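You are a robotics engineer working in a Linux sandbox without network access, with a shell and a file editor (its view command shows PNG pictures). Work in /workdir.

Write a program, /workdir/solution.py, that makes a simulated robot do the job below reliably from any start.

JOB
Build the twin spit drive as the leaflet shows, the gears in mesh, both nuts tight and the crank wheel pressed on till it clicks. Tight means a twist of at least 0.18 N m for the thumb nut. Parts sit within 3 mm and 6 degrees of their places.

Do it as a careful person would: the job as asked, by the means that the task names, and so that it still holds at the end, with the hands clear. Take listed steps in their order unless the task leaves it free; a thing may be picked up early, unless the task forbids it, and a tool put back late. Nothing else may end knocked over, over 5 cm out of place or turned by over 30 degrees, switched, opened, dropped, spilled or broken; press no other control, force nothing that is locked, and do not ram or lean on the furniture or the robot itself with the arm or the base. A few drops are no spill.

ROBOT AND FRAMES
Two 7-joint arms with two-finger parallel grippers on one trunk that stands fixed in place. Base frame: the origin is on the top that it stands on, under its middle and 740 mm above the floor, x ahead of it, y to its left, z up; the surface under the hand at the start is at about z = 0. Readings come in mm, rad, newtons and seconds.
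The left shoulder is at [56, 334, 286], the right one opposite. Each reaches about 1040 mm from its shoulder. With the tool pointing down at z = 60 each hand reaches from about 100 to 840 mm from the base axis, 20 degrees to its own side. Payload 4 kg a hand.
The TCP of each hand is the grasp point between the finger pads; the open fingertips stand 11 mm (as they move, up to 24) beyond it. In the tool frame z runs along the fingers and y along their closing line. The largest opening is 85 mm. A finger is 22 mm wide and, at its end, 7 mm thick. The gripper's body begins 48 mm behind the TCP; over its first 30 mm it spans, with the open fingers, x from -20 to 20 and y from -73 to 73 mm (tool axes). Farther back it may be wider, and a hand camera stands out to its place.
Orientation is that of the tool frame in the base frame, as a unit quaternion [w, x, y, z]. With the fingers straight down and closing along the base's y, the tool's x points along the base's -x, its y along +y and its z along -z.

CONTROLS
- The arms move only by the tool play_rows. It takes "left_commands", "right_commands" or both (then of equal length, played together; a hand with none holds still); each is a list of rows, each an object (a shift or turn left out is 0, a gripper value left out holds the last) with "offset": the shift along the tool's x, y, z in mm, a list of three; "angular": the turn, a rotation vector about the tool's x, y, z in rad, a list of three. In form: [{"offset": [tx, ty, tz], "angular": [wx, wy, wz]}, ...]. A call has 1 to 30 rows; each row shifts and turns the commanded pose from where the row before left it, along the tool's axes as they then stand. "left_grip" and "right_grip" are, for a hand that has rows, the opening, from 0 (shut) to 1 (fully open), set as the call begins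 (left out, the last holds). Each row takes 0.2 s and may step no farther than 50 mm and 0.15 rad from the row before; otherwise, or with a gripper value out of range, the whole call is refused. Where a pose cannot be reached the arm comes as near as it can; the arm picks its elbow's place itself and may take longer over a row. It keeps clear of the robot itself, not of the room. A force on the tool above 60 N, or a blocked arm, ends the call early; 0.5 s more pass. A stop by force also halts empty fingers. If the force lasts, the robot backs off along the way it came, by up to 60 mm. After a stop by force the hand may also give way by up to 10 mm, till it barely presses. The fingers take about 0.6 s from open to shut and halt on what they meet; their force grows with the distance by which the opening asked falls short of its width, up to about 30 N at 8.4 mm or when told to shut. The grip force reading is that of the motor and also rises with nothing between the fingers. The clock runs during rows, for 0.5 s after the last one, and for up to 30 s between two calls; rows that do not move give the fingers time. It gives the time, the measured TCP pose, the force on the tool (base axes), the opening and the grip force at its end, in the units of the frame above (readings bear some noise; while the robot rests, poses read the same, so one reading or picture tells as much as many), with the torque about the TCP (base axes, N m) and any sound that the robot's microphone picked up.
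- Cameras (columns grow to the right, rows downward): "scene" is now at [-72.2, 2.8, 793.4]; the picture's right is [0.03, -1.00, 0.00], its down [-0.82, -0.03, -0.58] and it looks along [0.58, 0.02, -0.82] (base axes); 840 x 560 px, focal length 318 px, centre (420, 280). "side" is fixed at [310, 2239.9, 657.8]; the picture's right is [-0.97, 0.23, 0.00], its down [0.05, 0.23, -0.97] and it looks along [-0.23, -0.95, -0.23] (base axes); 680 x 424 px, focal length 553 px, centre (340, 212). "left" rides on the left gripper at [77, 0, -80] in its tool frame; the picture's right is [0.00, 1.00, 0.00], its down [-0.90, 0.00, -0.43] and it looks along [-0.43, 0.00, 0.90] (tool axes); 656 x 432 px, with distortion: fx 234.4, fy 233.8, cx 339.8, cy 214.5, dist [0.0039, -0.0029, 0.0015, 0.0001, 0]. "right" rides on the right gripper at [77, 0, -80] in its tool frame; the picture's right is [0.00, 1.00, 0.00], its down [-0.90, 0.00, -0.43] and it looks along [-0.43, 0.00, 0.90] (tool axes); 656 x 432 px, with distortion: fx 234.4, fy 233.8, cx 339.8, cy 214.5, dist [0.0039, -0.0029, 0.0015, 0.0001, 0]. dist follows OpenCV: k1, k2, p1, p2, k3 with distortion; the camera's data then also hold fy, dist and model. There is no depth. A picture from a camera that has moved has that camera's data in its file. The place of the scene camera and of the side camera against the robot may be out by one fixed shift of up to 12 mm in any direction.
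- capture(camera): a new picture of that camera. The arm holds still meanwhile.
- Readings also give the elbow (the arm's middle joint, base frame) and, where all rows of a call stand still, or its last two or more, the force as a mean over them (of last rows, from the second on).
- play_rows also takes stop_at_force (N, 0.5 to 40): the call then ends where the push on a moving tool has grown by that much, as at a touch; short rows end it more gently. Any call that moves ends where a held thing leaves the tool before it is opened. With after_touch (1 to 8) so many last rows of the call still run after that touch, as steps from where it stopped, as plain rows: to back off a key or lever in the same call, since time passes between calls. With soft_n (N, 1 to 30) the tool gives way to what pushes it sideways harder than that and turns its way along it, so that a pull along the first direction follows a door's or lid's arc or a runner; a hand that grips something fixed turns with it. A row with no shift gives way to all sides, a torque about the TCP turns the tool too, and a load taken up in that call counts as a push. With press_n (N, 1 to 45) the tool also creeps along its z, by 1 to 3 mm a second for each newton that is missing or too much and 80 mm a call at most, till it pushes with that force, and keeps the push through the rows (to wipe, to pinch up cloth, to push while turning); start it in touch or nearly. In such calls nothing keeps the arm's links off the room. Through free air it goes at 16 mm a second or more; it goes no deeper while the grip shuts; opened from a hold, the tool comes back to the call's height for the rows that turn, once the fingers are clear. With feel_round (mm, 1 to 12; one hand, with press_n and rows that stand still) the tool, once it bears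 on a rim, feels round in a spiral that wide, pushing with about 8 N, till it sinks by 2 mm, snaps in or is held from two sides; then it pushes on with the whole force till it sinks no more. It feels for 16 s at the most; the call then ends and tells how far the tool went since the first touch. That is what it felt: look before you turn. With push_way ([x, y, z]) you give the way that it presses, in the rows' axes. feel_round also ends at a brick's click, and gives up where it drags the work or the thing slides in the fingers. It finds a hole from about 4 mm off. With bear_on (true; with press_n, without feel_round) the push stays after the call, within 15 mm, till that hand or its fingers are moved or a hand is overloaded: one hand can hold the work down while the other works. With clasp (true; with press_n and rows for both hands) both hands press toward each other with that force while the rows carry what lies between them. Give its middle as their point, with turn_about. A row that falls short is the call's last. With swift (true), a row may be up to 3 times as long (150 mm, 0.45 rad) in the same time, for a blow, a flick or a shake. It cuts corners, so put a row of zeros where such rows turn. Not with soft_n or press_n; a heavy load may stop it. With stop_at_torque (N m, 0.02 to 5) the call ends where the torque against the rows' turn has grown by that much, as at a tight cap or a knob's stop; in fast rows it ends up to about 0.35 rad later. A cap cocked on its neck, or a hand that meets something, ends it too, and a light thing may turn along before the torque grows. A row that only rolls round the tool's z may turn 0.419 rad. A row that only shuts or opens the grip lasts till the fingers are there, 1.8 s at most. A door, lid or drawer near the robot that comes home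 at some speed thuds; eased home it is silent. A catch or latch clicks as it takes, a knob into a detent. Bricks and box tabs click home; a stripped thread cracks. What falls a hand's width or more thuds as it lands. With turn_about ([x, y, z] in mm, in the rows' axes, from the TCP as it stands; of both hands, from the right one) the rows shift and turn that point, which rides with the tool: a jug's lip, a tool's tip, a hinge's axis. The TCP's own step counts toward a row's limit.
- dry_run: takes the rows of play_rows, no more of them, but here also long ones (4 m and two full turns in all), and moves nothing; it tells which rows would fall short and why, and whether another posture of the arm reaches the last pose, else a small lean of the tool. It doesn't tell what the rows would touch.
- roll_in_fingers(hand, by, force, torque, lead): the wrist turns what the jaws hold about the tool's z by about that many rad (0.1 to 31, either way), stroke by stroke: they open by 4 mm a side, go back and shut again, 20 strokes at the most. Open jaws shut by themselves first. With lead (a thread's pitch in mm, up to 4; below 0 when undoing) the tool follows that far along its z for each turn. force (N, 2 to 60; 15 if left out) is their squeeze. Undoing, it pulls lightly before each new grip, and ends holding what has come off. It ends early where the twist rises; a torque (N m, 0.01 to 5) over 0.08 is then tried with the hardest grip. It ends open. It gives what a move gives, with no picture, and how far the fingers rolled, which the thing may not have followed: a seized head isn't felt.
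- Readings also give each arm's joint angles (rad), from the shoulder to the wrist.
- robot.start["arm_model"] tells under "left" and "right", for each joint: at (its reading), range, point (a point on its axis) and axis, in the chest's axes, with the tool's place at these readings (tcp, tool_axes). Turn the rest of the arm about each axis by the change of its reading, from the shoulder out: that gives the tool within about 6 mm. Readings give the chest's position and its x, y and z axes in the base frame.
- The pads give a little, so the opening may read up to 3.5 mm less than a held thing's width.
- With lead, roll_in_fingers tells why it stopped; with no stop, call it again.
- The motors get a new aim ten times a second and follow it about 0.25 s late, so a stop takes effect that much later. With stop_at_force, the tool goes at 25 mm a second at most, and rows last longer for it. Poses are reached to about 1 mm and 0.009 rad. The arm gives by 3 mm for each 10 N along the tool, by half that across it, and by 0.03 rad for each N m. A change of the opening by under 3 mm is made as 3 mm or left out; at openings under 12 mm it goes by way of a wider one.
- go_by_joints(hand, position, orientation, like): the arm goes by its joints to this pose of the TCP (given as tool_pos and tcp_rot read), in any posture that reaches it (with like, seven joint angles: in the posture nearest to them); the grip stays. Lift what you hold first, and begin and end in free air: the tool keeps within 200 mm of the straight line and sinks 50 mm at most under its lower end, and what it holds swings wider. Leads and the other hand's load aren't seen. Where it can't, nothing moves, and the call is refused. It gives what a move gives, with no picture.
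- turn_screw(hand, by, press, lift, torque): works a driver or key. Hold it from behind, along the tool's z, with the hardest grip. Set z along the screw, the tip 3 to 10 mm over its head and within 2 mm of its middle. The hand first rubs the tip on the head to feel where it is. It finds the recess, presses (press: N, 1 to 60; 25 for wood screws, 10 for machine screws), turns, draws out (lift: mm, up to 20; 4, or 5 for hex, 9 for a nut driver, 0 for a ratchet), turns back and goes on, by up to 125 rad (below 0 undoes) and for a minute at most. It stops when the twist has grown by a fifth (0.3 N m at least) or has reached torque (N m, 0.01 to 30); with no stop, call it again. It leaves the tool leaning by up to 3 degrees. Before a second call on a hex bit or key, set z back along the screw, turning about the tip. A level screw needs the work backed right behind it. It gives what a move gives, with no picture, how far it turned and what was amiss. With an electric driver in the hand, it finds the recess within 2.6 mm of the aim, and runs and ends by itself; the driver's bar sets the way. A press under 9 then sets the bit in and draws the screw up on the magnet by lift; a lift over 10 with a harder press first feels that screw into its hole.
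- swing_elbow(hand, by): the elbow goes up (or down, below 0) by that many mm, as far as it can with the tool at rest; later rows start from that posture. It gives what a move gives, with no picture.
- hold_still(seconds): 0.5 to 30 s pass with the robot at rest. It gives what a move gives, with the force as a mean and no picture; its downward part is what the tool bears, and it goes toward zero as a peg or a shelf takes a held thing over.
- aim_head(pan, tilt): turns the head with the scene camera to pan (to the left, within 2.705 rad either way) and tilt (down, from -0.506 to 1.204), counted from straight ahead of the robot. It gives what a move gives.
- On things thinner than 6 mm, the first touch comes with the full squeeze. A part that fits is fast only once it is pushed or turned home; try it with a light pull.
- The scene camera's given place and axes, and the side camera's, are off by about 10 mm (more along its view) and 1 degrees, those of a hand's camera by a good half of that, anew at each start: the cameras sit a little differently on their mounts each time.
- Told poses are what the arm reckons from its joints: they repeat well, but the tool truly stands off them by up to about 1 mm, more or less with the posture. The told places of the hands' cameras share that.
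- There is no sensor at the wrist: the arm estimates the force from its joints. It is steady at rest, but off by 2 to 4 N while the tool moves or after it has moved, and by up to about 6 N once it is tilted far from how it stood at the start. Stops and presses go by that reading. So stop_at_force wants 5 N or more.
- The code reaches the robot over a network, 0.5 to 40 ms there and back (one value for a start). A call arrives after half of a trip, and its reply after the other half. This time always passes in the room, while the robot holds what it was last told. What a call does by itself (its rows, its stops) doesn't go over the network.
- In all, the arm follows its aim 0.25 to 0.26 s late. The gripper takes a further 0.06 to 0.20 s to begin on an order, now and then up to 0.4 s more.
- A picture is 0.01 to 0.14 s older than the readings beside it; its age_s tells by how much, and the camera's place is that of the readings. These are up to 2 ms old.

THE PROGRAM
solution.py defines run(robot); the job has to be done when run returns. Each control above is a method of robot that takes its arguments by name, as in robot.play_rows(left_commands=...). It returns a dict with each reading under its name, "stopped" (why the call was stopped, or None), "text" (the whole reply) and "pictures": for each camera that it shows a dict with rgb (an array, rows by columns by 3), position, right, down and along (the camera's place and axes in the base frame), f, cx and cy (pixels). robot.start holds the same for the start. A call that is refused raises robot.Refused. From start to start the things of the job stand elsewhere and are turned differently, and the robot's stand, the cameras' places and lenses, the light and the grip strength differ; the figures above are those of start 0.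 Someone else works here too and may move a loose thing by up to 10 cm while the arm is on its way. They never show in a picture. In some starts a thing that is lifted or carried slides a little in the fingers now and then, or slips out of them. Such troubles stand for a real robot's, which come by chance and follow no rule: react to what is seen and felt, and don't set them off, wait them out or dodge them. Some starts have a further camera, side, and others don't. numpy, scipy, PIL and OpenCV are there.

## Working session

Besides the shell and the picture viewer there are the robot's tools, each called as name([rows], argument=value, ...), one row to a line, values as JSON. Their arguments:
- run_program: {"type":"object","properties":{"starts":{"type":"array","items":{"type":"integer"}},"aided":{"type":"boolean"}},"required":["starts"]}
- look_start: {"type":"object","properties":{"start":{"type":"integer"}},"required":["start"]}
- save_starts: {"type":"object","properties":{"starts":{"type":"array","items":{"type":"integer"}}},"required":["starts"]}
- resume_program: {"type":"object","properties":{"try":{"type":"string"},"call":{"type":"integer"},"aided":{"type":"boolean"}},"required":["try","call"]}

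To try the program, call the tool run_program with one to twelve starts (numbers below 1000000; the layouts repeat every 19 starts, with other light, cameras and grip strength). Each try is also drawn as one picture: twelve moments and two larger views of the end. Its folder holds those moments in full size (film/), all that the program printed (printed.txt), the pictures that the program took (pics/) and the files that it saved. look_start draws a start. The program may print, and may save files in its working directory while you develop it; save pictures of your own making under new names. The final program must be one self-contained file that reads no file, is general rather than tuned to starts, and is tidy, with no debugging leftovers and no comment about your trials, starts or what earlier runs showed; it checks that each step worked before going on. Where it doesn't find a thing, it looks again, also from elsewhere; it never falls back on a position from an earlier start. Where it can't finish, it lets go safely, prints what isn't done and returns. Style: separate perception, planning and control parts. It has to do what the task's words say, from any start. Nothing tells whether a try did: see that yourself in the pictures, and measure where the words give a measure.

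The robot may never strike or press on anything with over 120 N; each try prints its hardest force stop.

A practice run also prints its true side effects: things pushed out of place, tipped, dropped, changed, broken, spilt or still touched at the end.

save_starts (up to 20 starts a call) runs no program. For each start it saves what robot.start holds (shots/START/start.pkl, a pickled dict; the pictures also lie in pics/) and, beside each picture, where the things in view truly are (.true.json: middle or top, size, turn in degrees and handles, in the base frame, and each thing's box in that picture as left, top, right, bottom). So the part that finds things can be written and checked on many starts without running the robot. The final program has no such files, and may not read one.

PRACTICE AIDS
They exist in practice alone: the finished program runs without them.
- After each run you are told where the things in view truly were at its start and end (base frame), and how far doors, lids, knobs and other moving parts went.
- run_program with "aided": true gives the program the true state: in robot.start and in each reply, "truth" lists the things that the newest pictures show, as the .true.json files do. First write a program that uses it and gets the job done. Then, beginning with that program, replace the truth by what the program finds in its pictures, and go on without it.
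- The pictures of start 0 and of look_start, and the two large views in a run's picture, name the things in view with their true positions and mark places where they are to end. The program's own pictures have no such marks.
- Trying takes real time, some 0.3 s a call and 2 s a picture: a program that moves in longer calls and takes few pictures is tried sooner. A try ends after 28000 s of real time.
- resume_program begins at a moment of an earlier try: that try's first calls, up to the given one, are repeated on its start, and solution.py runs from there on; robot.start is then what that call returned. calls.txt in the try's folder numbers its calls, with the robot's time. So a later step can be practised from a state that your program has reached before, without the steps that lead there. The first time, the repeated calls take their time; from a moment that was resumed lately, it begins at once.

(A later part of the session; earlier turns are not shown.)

```bash
cd /workdir; cat dev/common.py dev/logs.py dev/rec.py dev/e9.py dev/f1.py dev/f2.py dev/mock.py dev/p1.py; ls /tmp/sv runs
```

```text
import glob,pickle,sys,os,json,time
_src=''.join(open(f).read() for f in sorted(glob.glob('/workdir/src/*.py')))
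_d=f'/tmp/src{os.getpid()}';os.makedirs(_d,exist_ok=True);open(_d+'/allsrc.py','w').write(_src);open('/tmp/allsrc.py','w').write(_src)
sys.path.insert(0,_d);sys.path.insert(0,'/workdir')
from allsrc import *
np.set_printoptions(precision=3,suppress=True,linewidth=170)
def draw(view,items,centre=None,size=45,out=300,gamma=.7):
    """items: (shape,pose,colour); crop round a 3D centre, size in mm"""
    im=(255*(view.rgb[...,::-1]/255.)**gamma).astype('u1')
    if centre is None: k=out;o=np.zeros(2);W,H=int(im.shape[1]*k),int(im.shape[0]*k)
    else:
        c=view.project(np.array(centre,float));h=size*view.scale(np.array(centre,float));k=out/(2*h);o=c-h;W=H=out
    im=cv2.warpAffine(im,np.array([[k,0,-o[0]*k],[0,k,-o[1]*k]]),(W,H),flags=cv2.INTER_CUBIC)
    for sh,po,col in items:
        pts=sh.edges(po.local(view.pose.p))[0] if hasattr(sh,'edges') else np.array(sh,float)
        pts=po(pts);pts=pts[view.shows(pts)]
        for u in (view.project(pts)-o)*k: cv2.circle(im,(int(u[0]*16),int(u[1]*16)),12,col,-1,cv2.LINE_AA,4)
    return im
def sheet(ims,cols,name='v/a.png'):
    H=max(i.shape[0] for i in ims);W=max(i.shape[1] for i in ims)
    ims=[cv2.copyMakeBorder(i,0,H-i.shape[0],0,W-i.shape[1],0) for i in ims]
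    ims=list(ims)+[np.zeros_like(ims[0])]*(-len(ims)%cols)
    cv2.imwrite('/workdir/'+name,np.vstack([np.hstack(ims[i:i+cols]) for i in range(0,len(ims),cols)]))
def label(im,t):
    cv2.putText(im,str(t),(3,14),0,.45,(0,0,0),3);cv2.putText(im,str(t),(3,14),0,.45,(0,255,255),1);return im
def joint_fit(views,items,lens=None,reaches=(4,3,2,2)):
    """items: list of [make(params)->Shape, params, pose, give]; fits shape parameters too"""
    for reach in reaches:
        sizes=[len(i[1])+6 for i in items];off=np.r_[0,np.cumsum(sizes)]
        M=[]
        for k,(mk,par,pose,give) in enumerate(items):
            sh=mk(par)
            for v in views:
                m=match_edges(v,sh,pose,reach)
                if len(m.points)<10: continue
                # derivative of the points by the shape parameters, through the nearest outline point
                def cloud(s): 
                    return np.concatenate([np.c_[p.outline+p.centre,np.full(len(p.outline),z)] for p in s.prisms for z in (p.low,p.high)])
                base=cloud(sh);idx=norm(m.points[:,None]-base[None]).argmin(1)
                D=np.stack([(cloud(mk(np.array(par)+1e-3*e))-base)[idx]/1e-3 for e in np.eye(len(par))],-1) if len(par) else np.zeros((len(idx),3,0))
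                M.append((k,m,D))
        def res(x):
            out=[]
            for k,m,D in M:
                y=x[off[k]:off[k+1]];po=items[k][2].nudged(y[:6])
                cam=m.view.told.nudged(m.view.lens.error+x[-6:]) if lens is m.view.lens else None
                out.append(((m.view.project(po(m.points+D@y[6:]),cam)-m.pixels)*m.normals).sum(1))
            return np.concatenate(out)
        sig=np.concatenate([np.r_[np.maximum(i[3],1e-5),np.full(len(i[1]),2.)] for i in items]+[[10,10,10,.02,.02,.02]])
        x=descend(res,np.zeros(off[-1]+6),np.concatenate([m.weights for _,m,_ in M]),.5*reach,lambda x:x/sig)
        r=res(x)
        for k,i in enumerate(items):
            y=x[off[k]:off[k+1]];i[2]=i[2].nudged(y[:6]);i[1]=np.array(i[1])+y[6:]
        if lens: lens.error=lens.error+x[-6:]
    print('median miss',np.median(np.abs(r)),len(r),lens.error if lens else '')
    for i in items: print('  ',i[2].p,round(np.degrees(i[2].yaw),2),round(np.degrees(i[2].tilt),2),i[1])
from common import *
def records(d):
    f=open(os.path.join(d,'log.pkl'),'rb')
    while True:
        try: yield pickle.load(f)
        except EOFError: return
def load_survey(d):
    """views by tag, calibrated lenses, truth"""
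    L={};views=[];truth=[];R={}
    for r in records(d):
        if r[0]=='start':
            R.update(r[1]);L={c:Lens() for c in r[1]['pictures']};first={c:View(p,L[c],R.get(c+'_grip_width')) for c,p in r[1]['pictures'].items()};rep=r[1]
        elif r[0]=='call':
            rep=r[4];R.update(rep)
            if r[2]=='capture':
                c=r[3]['camera'];v=View(rep['pictures'][c],L[c],R.get(c+'_grip_width'));v.cam=c;v.n=r[1];v.tag='';views.append(v)
        elif r[0]=='tag': views[-1].tag=r[2]
        for t in rep.get('truth',[]):
            if not any(o['name']==t['name'] and o['centre']==t['centre'] for o in truth): truth.append(t)
    plate=spot_plate(list(first.values()))
    for h in HANDS:
        W=[v for v in views if v.tag=='plate' and v.cam==h]
        p,a=calibrate(W,plate)
        if a>.5: plate=p
    return first,views,plate,truth
SURVEYS=sorted(glob.glob('/workdir/runs/01[12]_*'),key=lambda d:int(d.split('start')[1]))
def survey(d):
    os.makedirs('/tmp/sv',exist_ok=True);f='/tmp/sv/'+os.path.basename(d)
    if not os.path.exists(f):
        first,V,plate,T=load_survey(d)
        for v in list(first.values())+V: v._cache={}
        pickle.dump((first,V,plate,T),open(f,'wb'))
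    return pickle.load(open(f,'rb'))
KINDS={k.name:k for k in(GEAR_BOARD,BRIDGE_BOARD,DRIVE_GEAR,SPIT_GEAR,IDLER,SLEEVE,BRIDGE,NUT,CRANK)};KINDS['spit drive plate']=PLATE
import pickle,time
np.set_printoptions(precision=2,suppress=True,linewidth=150)
class Recorder:
    def __init__(s,robot):
        s._r=robot;s.start=robot.start;s.Refused=robot.Refused;s.f=open('log.pkl','wb');s.n=0;s.t0=time.time()
        s.note('start',robot.start)
    def note(s,*a): pickle.dump(a,s.f);s.f.flush()
    def __getattr__(s,name):
        def f(**k):
            try: r=getattr(s._r,name)(**k)
            except s.Refused as e:
                s.note('refused',name,k,str(e));print('REFUSED',name,str(e)[:200]);raise
            s.n+=1;s.note('call',s.n,name,k,r)
            if 'lean' in r.get('text',''): print('!!',s.n,[l for l in r['text'].split('\n') if 'lean' in l])
            return r
        return f
def run(robot):
    robot=Recorder(robot);rig=Rig(robot);T=Table();P=Planner(rig.models,T,rig.joints)
    V=list(rig.first_views.values());cams={h:rig.first_views[h] for h in HANDS}
    plate=spot_plate(V);T.plate=Thing(PLATE,plate);T.leaflet=spot_leaflet(V,plate)
    spots=spot_boards(V);T.boards=[Thing(BRIDGE_BOARD,p) for p in spots]
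    def follow(h,q,tool=None):
        if np.abs(rig.joints(h)-q).max()<.2 and tool is None: return
        r=P.route(h,q,finger_points(85)[::9])
        if r is None: raise Mishap('no route')
        for w in r[:-1]: rig.swing(h,w)
        rig.swing(h,r[-1],tool)
        e=np.abs(rig.joints(h)-q).max()
        if e>.15: print('posture off',e)
    def look(hands,pts,dist,used,tag):
        a=P.look({h:cams[h] for h in hands},pts,dist,used)
        if a is None: print('no look',tag);return None
        o=HANDS[1-HANDS.index(a.hand)]
        follow(o,P.rest(o));follow(a.hand,a.joints,a.tool)
        v=rig.look(a.hand);robot.note('tag',robot.n,tag)
        if 0:print(tag,a.hand,a.tool.p,round(np.degrees(np.pi-a.tool.tilt)),round(a.cost,1),'shown',v.shows(pts).mean().round(2),rig.readings['clock'])
        return v
    if T.leaflet is None:
        along=unit(spots[0].p-spots[1].p)
        for sg in(1,-1):
            c=plate.p+sg*np.cross(Z,along)*230
            v=look(HANDS,box_corners(c-[200,200,0],c+[200,200,200]),(450,550),[],'leaflet')
            if v: V.append(v)
            T.leaflet=spot_leaflet(V,plate)
            if T.leaflet: break
    print('leaflet',T.leaflet.p,np.degrees(T.leaflet.yaw))
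    for h in HANDS:
        W=[]
        for i in range(2):
            v=look([h],T.plate.pose(PLATE_OUTLINE.corners[::4]),(190,230,280),[w.pose.p for w in W],'plate')
            if v: W.append(v)
        p,a=calibrate(W,T.plate.pose);print('cal',h,round(a,2))
        if a>.5: T.plate.pose=p
    for b in sorted(T.boards,key=lambda b:b.pose.p[1]):
        W=[]
        pts=b.pose(box_points((-165,-125,15),(165,125,15),40))
        for i in range(3):
            v=look(HANDS,pts,(250,290,340),[w.pose.p for w in W],'board')
            if v: W.append(v)
    print('real',time.time()-robot.t0,'cpu',time.process_time(),'sim',rig.readings['clock'])
from logs import *
sel=sys.argv[1:]
for d in SURVEYS:
    s=int(d.split('start')[1])
    if sel and str(s) not in sel: continue
    first,V,plate,T=survey(d)
    tb=Table();tb.plate=Thing(PLATE,plate);tb.leaflet=spot_leaflet(list(first.values())+V,plate)
    B=[v for v in V if v.tag=='board'];spots=sorted(spot_boards(list(first.values())),key=lambda p:p.p[1])
    for sp,W in zip(spots,(B[:3],B[3:])):
        b=read_board(W,sp);t=[t for t in T if t['name']==b.kind.name];p=b.pose
        print('   ',s,b.kind.name,(p.p[:2]-t[0]['centre'][:2],round(np.degrees(wrap(p.yaw-np.radians(t[0]['yaw']))))) if t else '')
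        tb.boards.append(b)
    pickle.dump((tb.plate.pose,tb.leaflet,[(b.kind.name,b.pose) for b in tb.boards]),open(f'/tmp/sv/b{s}','wb'))
from logs import *
sel=sys.argv[1:];ims=[]
for d in SURVEYS:
    s=int(d.split('start')[1])
    if sel and str(s) not in sel: continue
    first,V,plate,T=survey(d);t0=time.time()
    for v in V: v.screens=[]
    pp,lf,bs=pickle.load(open(f'/tmp/sv/b{s}','rb'))
    tb=Table();tb.plate=Thing(PLATE,pp);tb.leaflet=lf;tb.boards=[Thing(KINDS[n],p) for n,p in bs]
    B=[v for v in V if v.tag=='board'];out=[]
    for b,W in zip(tb.boards,(B[:3],B[3:])):
        area=b.pose(box_corners((-175,-135,0),(175,135,10)))
        for k in BOARD_PARTS[b.kind]:
            tb.find(W,k,area);o=k.name[:5]+' MISSING'*tb.missing(k)
            for th in tb.loose(k):
                mid=th.pose(Z*k.height/2);t=min([t for t in T if t['name']==k.name],key=lambda t:norm(mid-t['centre']));e=norm(mid-t['centre'])
                L=likeness(W,[tb.tint(v,k,th) for v in W],th)
                o+=f" {L:.2f}"+(f"(e{e:.1f} {np.degrees(th.pose.tilt):.0f}/{t['tilt']:.0f})" if e>2 or abs(np.degrees(th.pose.tilt)-t['tilt'])>2.5 else '')
            out.append(o)
    pickle.dump([(p.kind.name,p.pose) for p in tb.parts],open(f'/tmp/sv/p{s}','wb'))
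    print(s,round(time.time()-t0),' | '.join(out),flush=True)
from common import *
import plot_layouts as pl
KINDS={k.name:k for k in(GEAR_BOARD,BRIDGE_BOARD,DRIVE_GEAR,SPIT_GEAR,IDLER,SLEEVE,BRIDGE,NUT,CRANK)};KINDS['spit drive plate']=PLATE
class Tab: pass
def truth_table(s,rng=None):
    rng=rng or np.random.default_rng(s)
    T=Tab();T.things=[];T.leaflet=None;seen=[]
    for t in pl.things(s)+[u for u in pl.things((s+19)%38) if u['name'] not in [w['name'] for w in pl.things(s)]]:
        c=np.array(t['centre'],float);R=turn(Z*np.radians(t['yaw']))
        if t['name']=='spit drive leaflet': T.leaflet=Pose(c*[1,1,0],R)
        k=KINDS.get(t['name'])
        if k is None: continue
        if t['tilt']>1: R=turn(heading(rng.uniform(0,6.28))*np.radians(t['tilt']))@R
        if k in(PLATE,GEAR_BOARD,BRIDGE_BOARD): th=Thing(k,Pose(c*[1,1,0],R))
        else:
            th=Thing(k,Pose(c-R@(Z*k.height/2),R))
            if t['tilt']<=1: th.pose=th.pose.at_height(t['foot_top_z'][0])
        T.things.append(th)
    return T
def models_of(s):
    st=pickle.load(open(f'/workdir/shots/{s}/start.pkl','rb'))
    chest=Pose(st['chest position'],np.array(st['chest axes']).T)
    return st,{h:ArmModel(st['arm_model'][h],chest) for h in HANDS}
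from mock import *
for k in (DRIVE_GEAR,IDLER,SLEEVE,BRIDGE,NUT,CRANK): print(k.name,len(grips(k)),sorted({round(np.degrees(np.arcsin(t.R[2,0]))) for t,c in grips(k)}))
for s in map(int,sys.argv[1:]):
    st,M=models_of(s);T=truth_table(s);J={h:np.array(st[h+'_joint angles']) for h in HANDS}
    P=Planner(M,T,J.get);plate=[t for t in T.things if t.kind is PLATE][0].pose
    out=[];t0=time.time();tt=0
    def go(h,q,carried,wo=None):
        global tt
        o=HANDS[1-HANDS.index(h)];n=''
        for hh,qq,c in((o,P.rest(o),finger_points(85)[::9]),(h,q,carried)):
            if np.abs(J[hh]-qq).max()<.01: continue
            r=P.route(hh,qq,c,without=wo if hh==h else None)
            if r is None: n+='X'
            else:
                n+=str(len(r));tt+=np.abs(np.diff([J[hh]]+r,axis=0)).max(1).sum()/.35
            J[hh]=qq
        return n
    steps=[(DRIVE_GEAR,DRIVE_PIN,15)]+[(k,p,z) for k,ps,z in((SPIT_GEAR,SPIT_PINS,15),(IDLER,IDLER_PINS,15),(SLEEVE,STUDS,15),(BRIDGE,[DRIVE_PIN],40),(NUT,STUDS,48),(CRANK,[DRIVE_PIN],53)) for p in ps]
    for k,pin,z in steps:
        seat=plate@Pose([*pin,z]);seats=[seat.spun(a) for a in ((0,np.pi) if k is BRIDGE else SPINS)]
        c=[t for t in T.things if t.kind is k and not t.fitted]
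        if not c: out.append(k.name[:5]+' absent');continue
        th=c[0];a=P.pick(th,seats,straight=k is NUT);tag=''
        if a is None and k is NUT: a=P.pick(th,seats);tag='STAGE'
        if a is None: out.append(k.name[:5]+f' NONE({np.degrees(th.pose.tilt):.0f})');th.fitted=True;th.pose=seat;continue
        face=th.pose if (a.tool.inverse()@th.pose).R[2,2]<0 else th.pose@k.flip
        held=a.tool.inverse()@face
        n=go(a.hand,a.joints,finger_points(round(a.opening))[::9])
        b=P.place(a.hand,th,held,seats)
        if b: n+='/'+go(a.hand,b.joints,np.concatenate([finger_points(round(k.width))[::9],held(k.shape.corners[::5])]),th)
        out.append(f"{k.name[:5]} {a.hand[0]}{tag} c{a.cost:.1f} p{np.degrees(np.arccos(min(1,-held.R[2,2]))):.0f} t{np.degrees(np.pi-a.tool.tilt):.0f} r{n}"+('' if b else ' NOPLACE'))
        th.fitted=True;th.pose=seat
    print(s,round(time.time()-t0),'s travel',round(tt),' | '.join(out),flush=True)
/tmp/sv:
011_start0
011_start1
011_start3
011_start5
012_start21
012_start25
012_start26
012_start27
012_start28
012_start29
012_start30
012_start31
012_start32
012_start34
012_start36
012_start37
b0
b1
b21
b25
b26
b27
b28
b29
b3
b30
b31
b32
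b34
b36
b37
b5
p0
p1
p21
p25
p26
p27
p28
p29
p3
p30
p31
p32
p34
p36
p37
p5

runs:
002_start0
003_start16
004_start16
006_start16
007_start16
008_start16
009_start16
010_start16
011_start0
011_start1
011_start3
011_start5
012_start21
012_start25
012_start26
012_start27
012_start28
012_start29
012_start30
012_start31
012_start32
012_start34
012_start36
012_start37
```

View /workdir/start0/pics/000_scene.png

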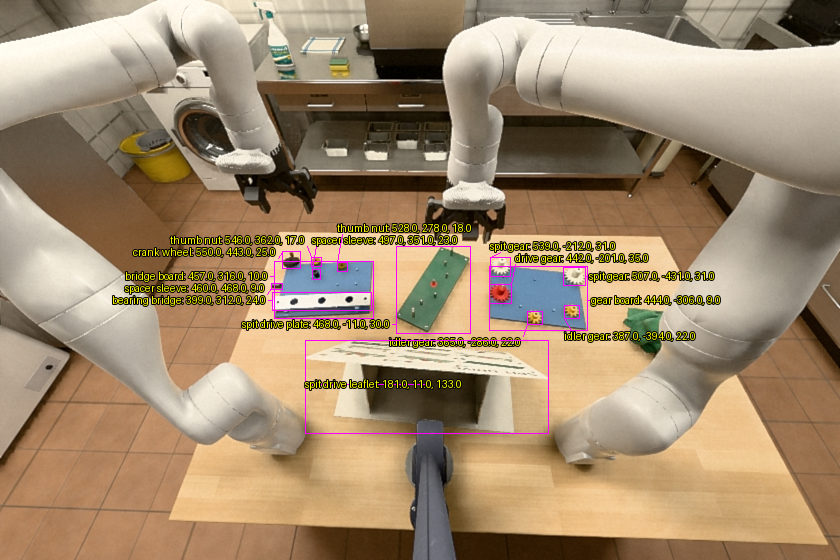

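```bash
cd /workdir; cat dev/explib2.py dev/e5.py dev/e8.py; ls runs/008_start16 runs/010_start16 v; cat runs/010_start16/printed.txt | head -60
```

```text
import time,pickle
np.set_printoptions(precision=2,suppress=True,linewidth=150)
def q2R(q): return Rotation.from_quat([q[1],q[2],q[3],q[0]]).as_matrix()
def R2q(R):
    q=Rotation.from_matrix(R).as_quat(); return [float(q[3]),float(q[0]),float(q[1]),float(q[2])]
class Lab:
    def __init__(s,robot):
        s.robot=robot;s.r=dict(robot.start);s.shots=[];s.L={h:Lens() for h in HANDS}
        S=robot.start
        m=S.get('arm_model') or pickle.load(open('/workdir/shots/16/start.pkl','rb'))['arm_model']
        s.A={h:ArmModel(m[h],Pose(S['chest position'])) for h in HANDS}
    def call(s,n,**k):
        r=getattr(s.robot,n)(**k);s.r.update(r);return r
    def pose(s,h): return Pose(s.r[h+'_tool_pos'],q2R(s.r[h+'_tcp_rot']))
    def go(s,h,P):
        A=s.A[h];q0=np.array(s.r[h+'_joint angles'])
        q,w=A.postures(P.p[None],P.R[None],np.linspace(-.6,.6,5))
        el=A.forward(q)[0][:,3,2]
        c=-el/30+np.abs(q-q0)[:,:6].sum(1)*.3+(A.margin(q)<.2)*10+(q[:,1]<0)*5+(q[:,5]<0)*5
        s.call('go_by_joints',hand=h,position=P.p.tolist(),orientation=R2q(P.R),like=q[c.argmin()].tolist())
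    def move(s,h,*Ps,step=30,still=1,grip=None,**k):
        cur=s.pose(h);rows=[]
        for P in Ps:
            d,a=cur.gap(P);n=max(1,int(np.ceil(max(d/step,a/.14))))
            dl=[cur.towards(P,i/n) for i in range(n+1)]
            for a,b in zip(dl,dl[1:]):
                e=a.inverse()@b;rows.append({'offset':e.p.tolist(),'angular':turn_vector(e.R).tolist()})
            cur=P
        rows+=[{}]*still
        if grip is not None:k[h+'_grip']=float(grip/85)
        for i in range(0,len(rows),30):
            r=s.call('play_rows',**{h+'_commands':rows[i:i+30]},**k)
            if r['stopped']:break
        return r
    def grip(s,h,w): return s.call('play_rows',**{h+'_commands':[{}],h+'_grip':float(w/85)})
    def say(s,h,tag,r=None):
        print(tag,np.array(s.r[h+'_tool_pos']),'F',s.r[h+'_force'],'M',s.r[h+'_moment'],'w',s.r[h+'_grip_width'],s.r[h+'_finger_force'],'t',s.r['clock'],(s.r['stopped'] or '')[:70], [l for l in s.r['text'].split('\n') if not l.startswith(('left_','right_','clock','chest','head','truth','left joints','right joints','stopped'))][:6] if r else '')
    def look(s,h,tag):
        r=s.robot.capture(camera=h);s.shots.append((tag,h,r,{k:v for k,v in s.r.items() if k not in('pictures','arm_model')}))
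        return View(r['pictures'][h],s.L[h],s.r[h+'_grip_width'])
    def save(s): pickle.dump(s.shots,open('shots.pkl','wb'))
def run(robot):
    B=Lab(robot);print(list(robot.start.keys()))
    B.L['left'].error=np.array([-1.446,2.055,10.476,-.0007,.0058,.0032]);B.L['left'].calibrated=True
    P=Pose([487.61,30.94,0],turn(Z*np.radians(-20.35)))
    B.move('right',B.pose('right').at_height(250),Pose([450,-400,300],B.pose('right').R),step=45)
    h='left';yaw=P.yaw
    B.go(h,Pose([500,330,170],pointing_down(yaw)))
    B.move(h,Pose([520,30,170],pointing_down(yaw)))
    v=B.look(h,'plate');Pl,a=fit_shape([v],PLATE.shape,P,[2,2,0,0,0,.02],reaches=(3,2,2));print(Pl.p,np.degrees(Pl.yaw),a);P=Pl
    def pick(kind,c,R,lev,yaw0=0,z=10):
        B.move(h,Pose([*c[:2],130],R),grip=min(85,kind.width+18))
        v=B.look(h,'hover '+kind.name)
        part,a=fit_shape([v],kind.shape,Pose([*c[:2],z]).spun(yaw0),[2,2,0,0,0,.1 if kind.period else 0]);print(kind.name,part.p,a)
        G=Pose(part.p+Z*(lev+fingertip(kind.width)),R)
        B.move(h,G.raised(30),still=0);B.move(h,G,step=10);B.say(h,' at grasp')
        r=B.grip(h,0);B.say(h,' shut')
        held=B.pose(h).inverse()@part
        B.move(h,G.raised(20),G.at_height(130),step=20)
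        return held
    def place(kind,held,target,lift,extra=4,force=8):
        goal=target@held.inverse()
        B.move(h,goal.at_height(130),goal.raised(lift+8))
        v=B.look(h,'held '+kind.name)
        f,a=fit_shape([v],kind.shape,v.tool@held,[2,2,1,.03,.03,.1 if kind.period else 0]);held2=v.tool.inverse()@f
        print(' held',held.p,held2.p,np.degrees(held.gap(held2)[1]),a,np.degrees(f.tilt))
        goal=target@held2.inverse() if kind is BRIDGE else Pose(target.p-B.pose(h).R@held2.p,B.pose(h).R)
        B.move(h,goal.raised(lift+3));B.say(h,' above')
        r=B.move(h,B.pose(h).at_height(goal.p[2]-extra),step=3,still=0,stop_at_force=force);B.say(h,' down');print(' left',B.pose(h).p-goal.p)
        B.look(h,'down '+kind.name)
        return goal
    def leave(kind):
        r=B.grip(h,min(85,kind.width+14));B.say(h,' open')
        B.move(h,B.pose(h).raised(20),B.pose(h).at_height(140),step=20)
        B.look(h,'placed '+kind.name)
    try:
        for c,stud,y in[((523,184),STUDS[0],0),((472,416),STUDS[1],0)]:
            held=pick(SLEEVE,c,pointing_down(np.radians(9)),7)
            R=pointing_down(yaw)
            place(SLEEVE,held,Pose(P([*stud,PLATE_TOP]),R@held.R),45.6);leave(SLEEVE)
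        held=pick(BRIDGE,(443,307),pointing_down(np.radians(99-180)),-3,np.radians(99-180),20)
        place(BRIDGE,held,Pose(P([0,-4,39.5]),P.R),24.5);leave(BRIDGE)
        for c,stud in[((554,362),STUDS[0])]:
            held=pick(NUT,c,pointing_down(np.radians(-20)),2.5)
            R=pointing_down(yaw)
            place(NUT,held,Pose(P([*stud,47.5]),R@held.R),12.5,extra=0)
            for i in range(4):
                r=B.call('roll_in_fingers',hand=h,by=12,force=20,torque=.25,lead=1.25);B.say(h,' roll',r)
                B.look(h,'rolled')
    finally: B.save()
def run(robot):
    B=Lab(robot);
    B.L['left'].error=np.array([-1.446,2.055,10.476,-.0007,.0058,.0032]);B.L['left'].calibrated=True
    P=Pose([487.61,30.94,0],turn(Z*np.radians(-20.35)))
    h='left';yaw=P.yaw
    def pick(kind,c,R,lev,yaw0=0,z=10):
        B.move(h,Pose([*c[:2],130],R),grip=min(85,kind.width+18))
        v=B.look(h,'hover '+kind.name)
        part,a=fit_shape([v],kind.shape,Pose([*c[:2],z]).spun(yaw0),[2,2,0,0,0,.1 if kind.period else 0]);print(kind.name,part.p,a)
        G=Pose(part.p+Z*(lev+fingertip(kind.width)),R)
        B.move(h,G.raised(30),still=0);B.move(h,G,step=10);B.say(h,' at grasp')
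        r=B.grip(h,0);B.say(h,' shut')
        held=B.pose(h).inverse()@part
        B.move(h,G.raised(20),G.at_height(130),step=20)
        return held
    def place(kind,held,target,lift,extra=4,force=8):
        goal=target@held.inverse()
        B.move(h,goal.at_height(130),goal.raised(lift+8))
        v=B.look(h,'held '+kind.name)
        f,a=fit_shape([v],kind.shape,v.tool@held,[2,2,1,.03,.03,.1 if kind.period else 0]);held2=v.tool.inverse()@f
        print(' held',held.p,held2.p,np.degrees(held.gap(held2)[1]),a,np.degrees(f.tilt))
        goal=target@held2.inverse() if kind is BRIDGE else Pose(target.p-B.pose(h).R@held2.p,B.pose(h).R)
        B.move(h,goal.raised(lift+3));B.say(h,' above')
        r=B.move(h,B.pose(h).at_height(goal.p[2]-extra),step=3,still=0,stop_at_force=force);B.say(h,' down');print(' left',B.pose(h).p-goal.p)
        B.look(h,'down '+kind.name)
        return goal
    def leave(kind):
        r=B.grip(h,min(85,kind.width+14));B.say(h,' open')
        B.move(h,B.pose(h).raised(20),B.pose(h).at_height(140),step=20)
        B.look(h,'placed '+kind.name)
    try:
        def tr(n): print('   T',[(t['centre'],t['tilt'],t['yaw']) for t in B.shots[-1][2]['truth'] if t['name']==n])
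        def path(pts):
            pts=np.array([[0,0,0]]+list(pts)+[[0,0,0]],float);d=np.diff(pts,axis=0)
            return [{'offset':[a,b,0],'angular':[0,0,c]} for a,b,c in d.tolist()]
        B.move(h,B.pose(h).at_height(130))
        held=pick(CRANK,(533,437),pointing_down(np.radians(-53)),2.5,np.radians(-53))
        R=pointing_down(yaw)
        goal=place(CRANK,held,Pose(P([0,-4,52.5]),R@held.R),13,extra=0);tr('crank wheel')
        for f in(10,15,20,25,30):
            r=B.call('play_rows',left_commands=[{}]*5,press_n=f);B.say(h,'press %d'%f,r);B.look(h,'pressed');tr('crank wheel')
            if 'click' in r['text']:print(r['text'][-400:]);break
        r=B.move(h,B.pose(h).raised(4),step=2);B.say(h,'pull',r);B.look(h,'pulled');tr('crank wheel');tr('drive gear')
        r=B.move(h,B.pose(h).raised(-3),step=2,stop_at_force=6)
        leave(CRANK)
        for c,stud,gy in[((498,316),STUDS[0],45)]:
            held=pick(NUT,c,pointing_down(np.radians(gy)),2.5)
            R=pointing_down(yaw)
            place(NUT,held,Pose(P([*stud,48]),R@held.R),12.5,extra=0);tr('thumb nut')
            for i in range(8):
                q=B.r[h+'_joint angles'][6]
                sg=B.A[h].forward(B.r[h+'_joint angles'])[1][0,6]@B.pose(h).axis
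                room=2.9-q*sg;n=int(np.ceil(room/.41))
                r=B.call('play_rows',left_commands=[{'offset':[0,0,room/n*1.25/6.283],'angular':[0,0,room/n]}]*n,stop_at_torque=.2);B.say(h,' turn %.2f'%room,r)
                if r['stopped']:break
                B.grip(h,36);q=B.r[h+'_joint angles'][6];room=2.9+q*sg;n=int(np.ceil(room/.41))
                r=B.call('play_rows',left_commands=[{'angular':[0,0,-room/n]}]*n);B.say(h,' back',r)
                B.look(h,'rolled');tr('thumb nut');B.grip(h,0)
            r=B.call('roll_in_fingers',hand=h,by=3,force=20,torque=.3,lead=1.25);B.say(h,' roll',r);B.look(h,'rolled');tr('thumb nut')
            leave(NUT)
    finally: B.save()
runs/008_start16:
calls.txt
film
film.png
pics
printed.txt
shots.pkl
solution.py

runs/010_start16:
calls.txt
film
film.png
pics
printed.txt
shots.pkl
solution.py

v:
a.png
b.png
c.png
layouts.png
leaf11.png
leaf16.png
scenes.png
crank wheel [533.07 436.99  10.  ] 0.5201200327238078
 at grasp [533.5 436.   33.1] F [0.1, 1.7, 0.8] M [-0.35, 0.07, 0.23] w 68.6 0.1 t 198.2  
 shut [533.4 435.9  33.2] F [-1.0, 1.0, 0.8] M [-0.27, -0.11, 0.21] w 51.9 41.5 t 199.8  
 held [ 1.13  0.32 23.2 ] [ 1.48 -0.16 23.18] 1.2637648594753645 0.36735197703914946 0.0
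 above [487.3  27.3  92.1] F [1.0, 0.6, -0.1] M [-0.14, 0.1, 0.2] w 51.9 41.8 t 206.7  
 down [488.   27.   77.4] F [0.9, -0.1, 3.6] M [-0.01, 0.14, 0.06] w 51.9 41.4 t 208.4  
 left [ 0.31 -0.    1.72]
   T [([487.0, 27.0, 71.0], 0, -21.0)]
press 10 [488.1  27.   77.3] F [1.0, -0.2, 10.1] M [0.05, 0.15, 0.05] w 51.9 42.3 t 209.9  []
   T [([487.0, 27.0, 71.0], 0, -21.0)]
press 15 [488.3  27.   77.2] F [0.0, 0.3, 13.8] M [0.04, 0.18, 0.03] w 51.9 42.0 t 211.5  []
   T [([487.0, 27.0, 71.0], 0, -21.0)]
press 20 [488.2  26.9  75.9] F [-1.2, 1.7, 19.1] M [0.15, 0.23, 0.03] w 51.9 41.7 t 213.0  ['heard: snap']
   T [([487.0, 27.0, 70.0], 0, -21.0)]
press 25 [488.4  26.8  75.5] F [-2.4, 2.7, 23.9] M [0.09, 0.23, 0.0] w 51.9 41.3 t 214.6  []
   T [([487.0, 27.0, 70.0], 0, -21.0)]
press 30 [489.2  26.3  68.4] F [-0.7, 3.0, 25.2] M [-0.16, 0.32, 0.08] w 51.9 39.9 t 216.1  ['the left upper arm leant on something, up to 6 N']
   T [([487.0, 27.0, 70.0], 0, -21.0)]
pull [489.   26.7  68.3] F [0.1, 2.3, 20.1] M [-0.14, 0.23, 0.06] w 51.9 40.8 t 217.2  ['the left upper arm leant on something, up to 6 N']
   T [([487.0, 27.0, 70.0], 0, -21.0)]
   T [([486.0, 27.0, 40.0], 0, 99.0)]
 open [488.8  26.8  68.3] F [0.9, 2.2, 2.6] M [-0.29, 0.1, -0.01] w 64.4 0.0 t 219.9  
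thumb nut [498.1 315.5  10. ] 0.7965182397641983
 at grasp [498.1 315.3  36.7] F [0.3, 0.5, 1.3] M [-0.32, 0.05, 0.2] w 45.6 0.1 t 226.8  
 shut [498.  315.3  36.7] F [0.1, 0.6, 1.1] M [-0.33, -0.03, 0.17] w 27.3 41.8 t 227.8  
 held [-0.24  0.12 26.7 ] [-0.43  0.17 27.13] 0.48259745240429786 0.4956324426802764 0.4079729833027262
 above [602.6 -16.3  91.1] F [-0.4, 1.6, -0.6] M [-0.21, -0.01, 0.17] w 27.3 42.0 t 234.0  
 down [602.1 -15.2  82.1] F [1.5, 1.7, 2.2] M [-0.27, 0.23, 0.17] w 26.9 42.6 t 235.8 stopped in row 6 (left hand): the force on the tool changed by as much 
 left [0.02 0.7  6.97]
   T [([554.0, 362.0, 17.0], 0, -35.0), ([603.0, -16.0, 63.0], 0, -41.0)]
 turn 5.69 [601.7 -16.1  80.3] F [-0.9, 1.5, -0.4] M [-0.24, -0.1, 0.0] w 26.9 41.6 t 242.8  []
 back [602.  -16.6  79.9] F [2.7, 2.2, 0.4] M [-0.46, 0.41, 0.06] w 35.5 0.1 t 248.6  []
   T [([554.0, 362.0, 17.0], 0, -35.0), ([603.0, -16.0, 61.0], 0, -5.0)]
 turn 4.92 [602.2 -15.6  80.3] F [0.8, 1.0, 1.1] M [-0.24, -0.02, 0.22] w 28.1 41.7 t 253.4 stopped in row 7 (left hand): the torque grew by the amount asked; the []
 roll [602.7 -15.9  79.8] F [1.9, 1.8, 0.9] M [-0.31, 0.2, 0.05] w 41.7 0.0 t 262.2  ['fingers rolled: 3.002', 'strokes: 2']
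   T [([554.0, 362.0, 17.0], 0, -35.0), ([603.0, -16.0, 60.0], 0, 40.0)]
 open [602.8 -15.9  79.8] F [2.0, 1.7, 0.9] M [-0.29, 0.22, 0.05] w 41.7 0.0 t 262.9  
```

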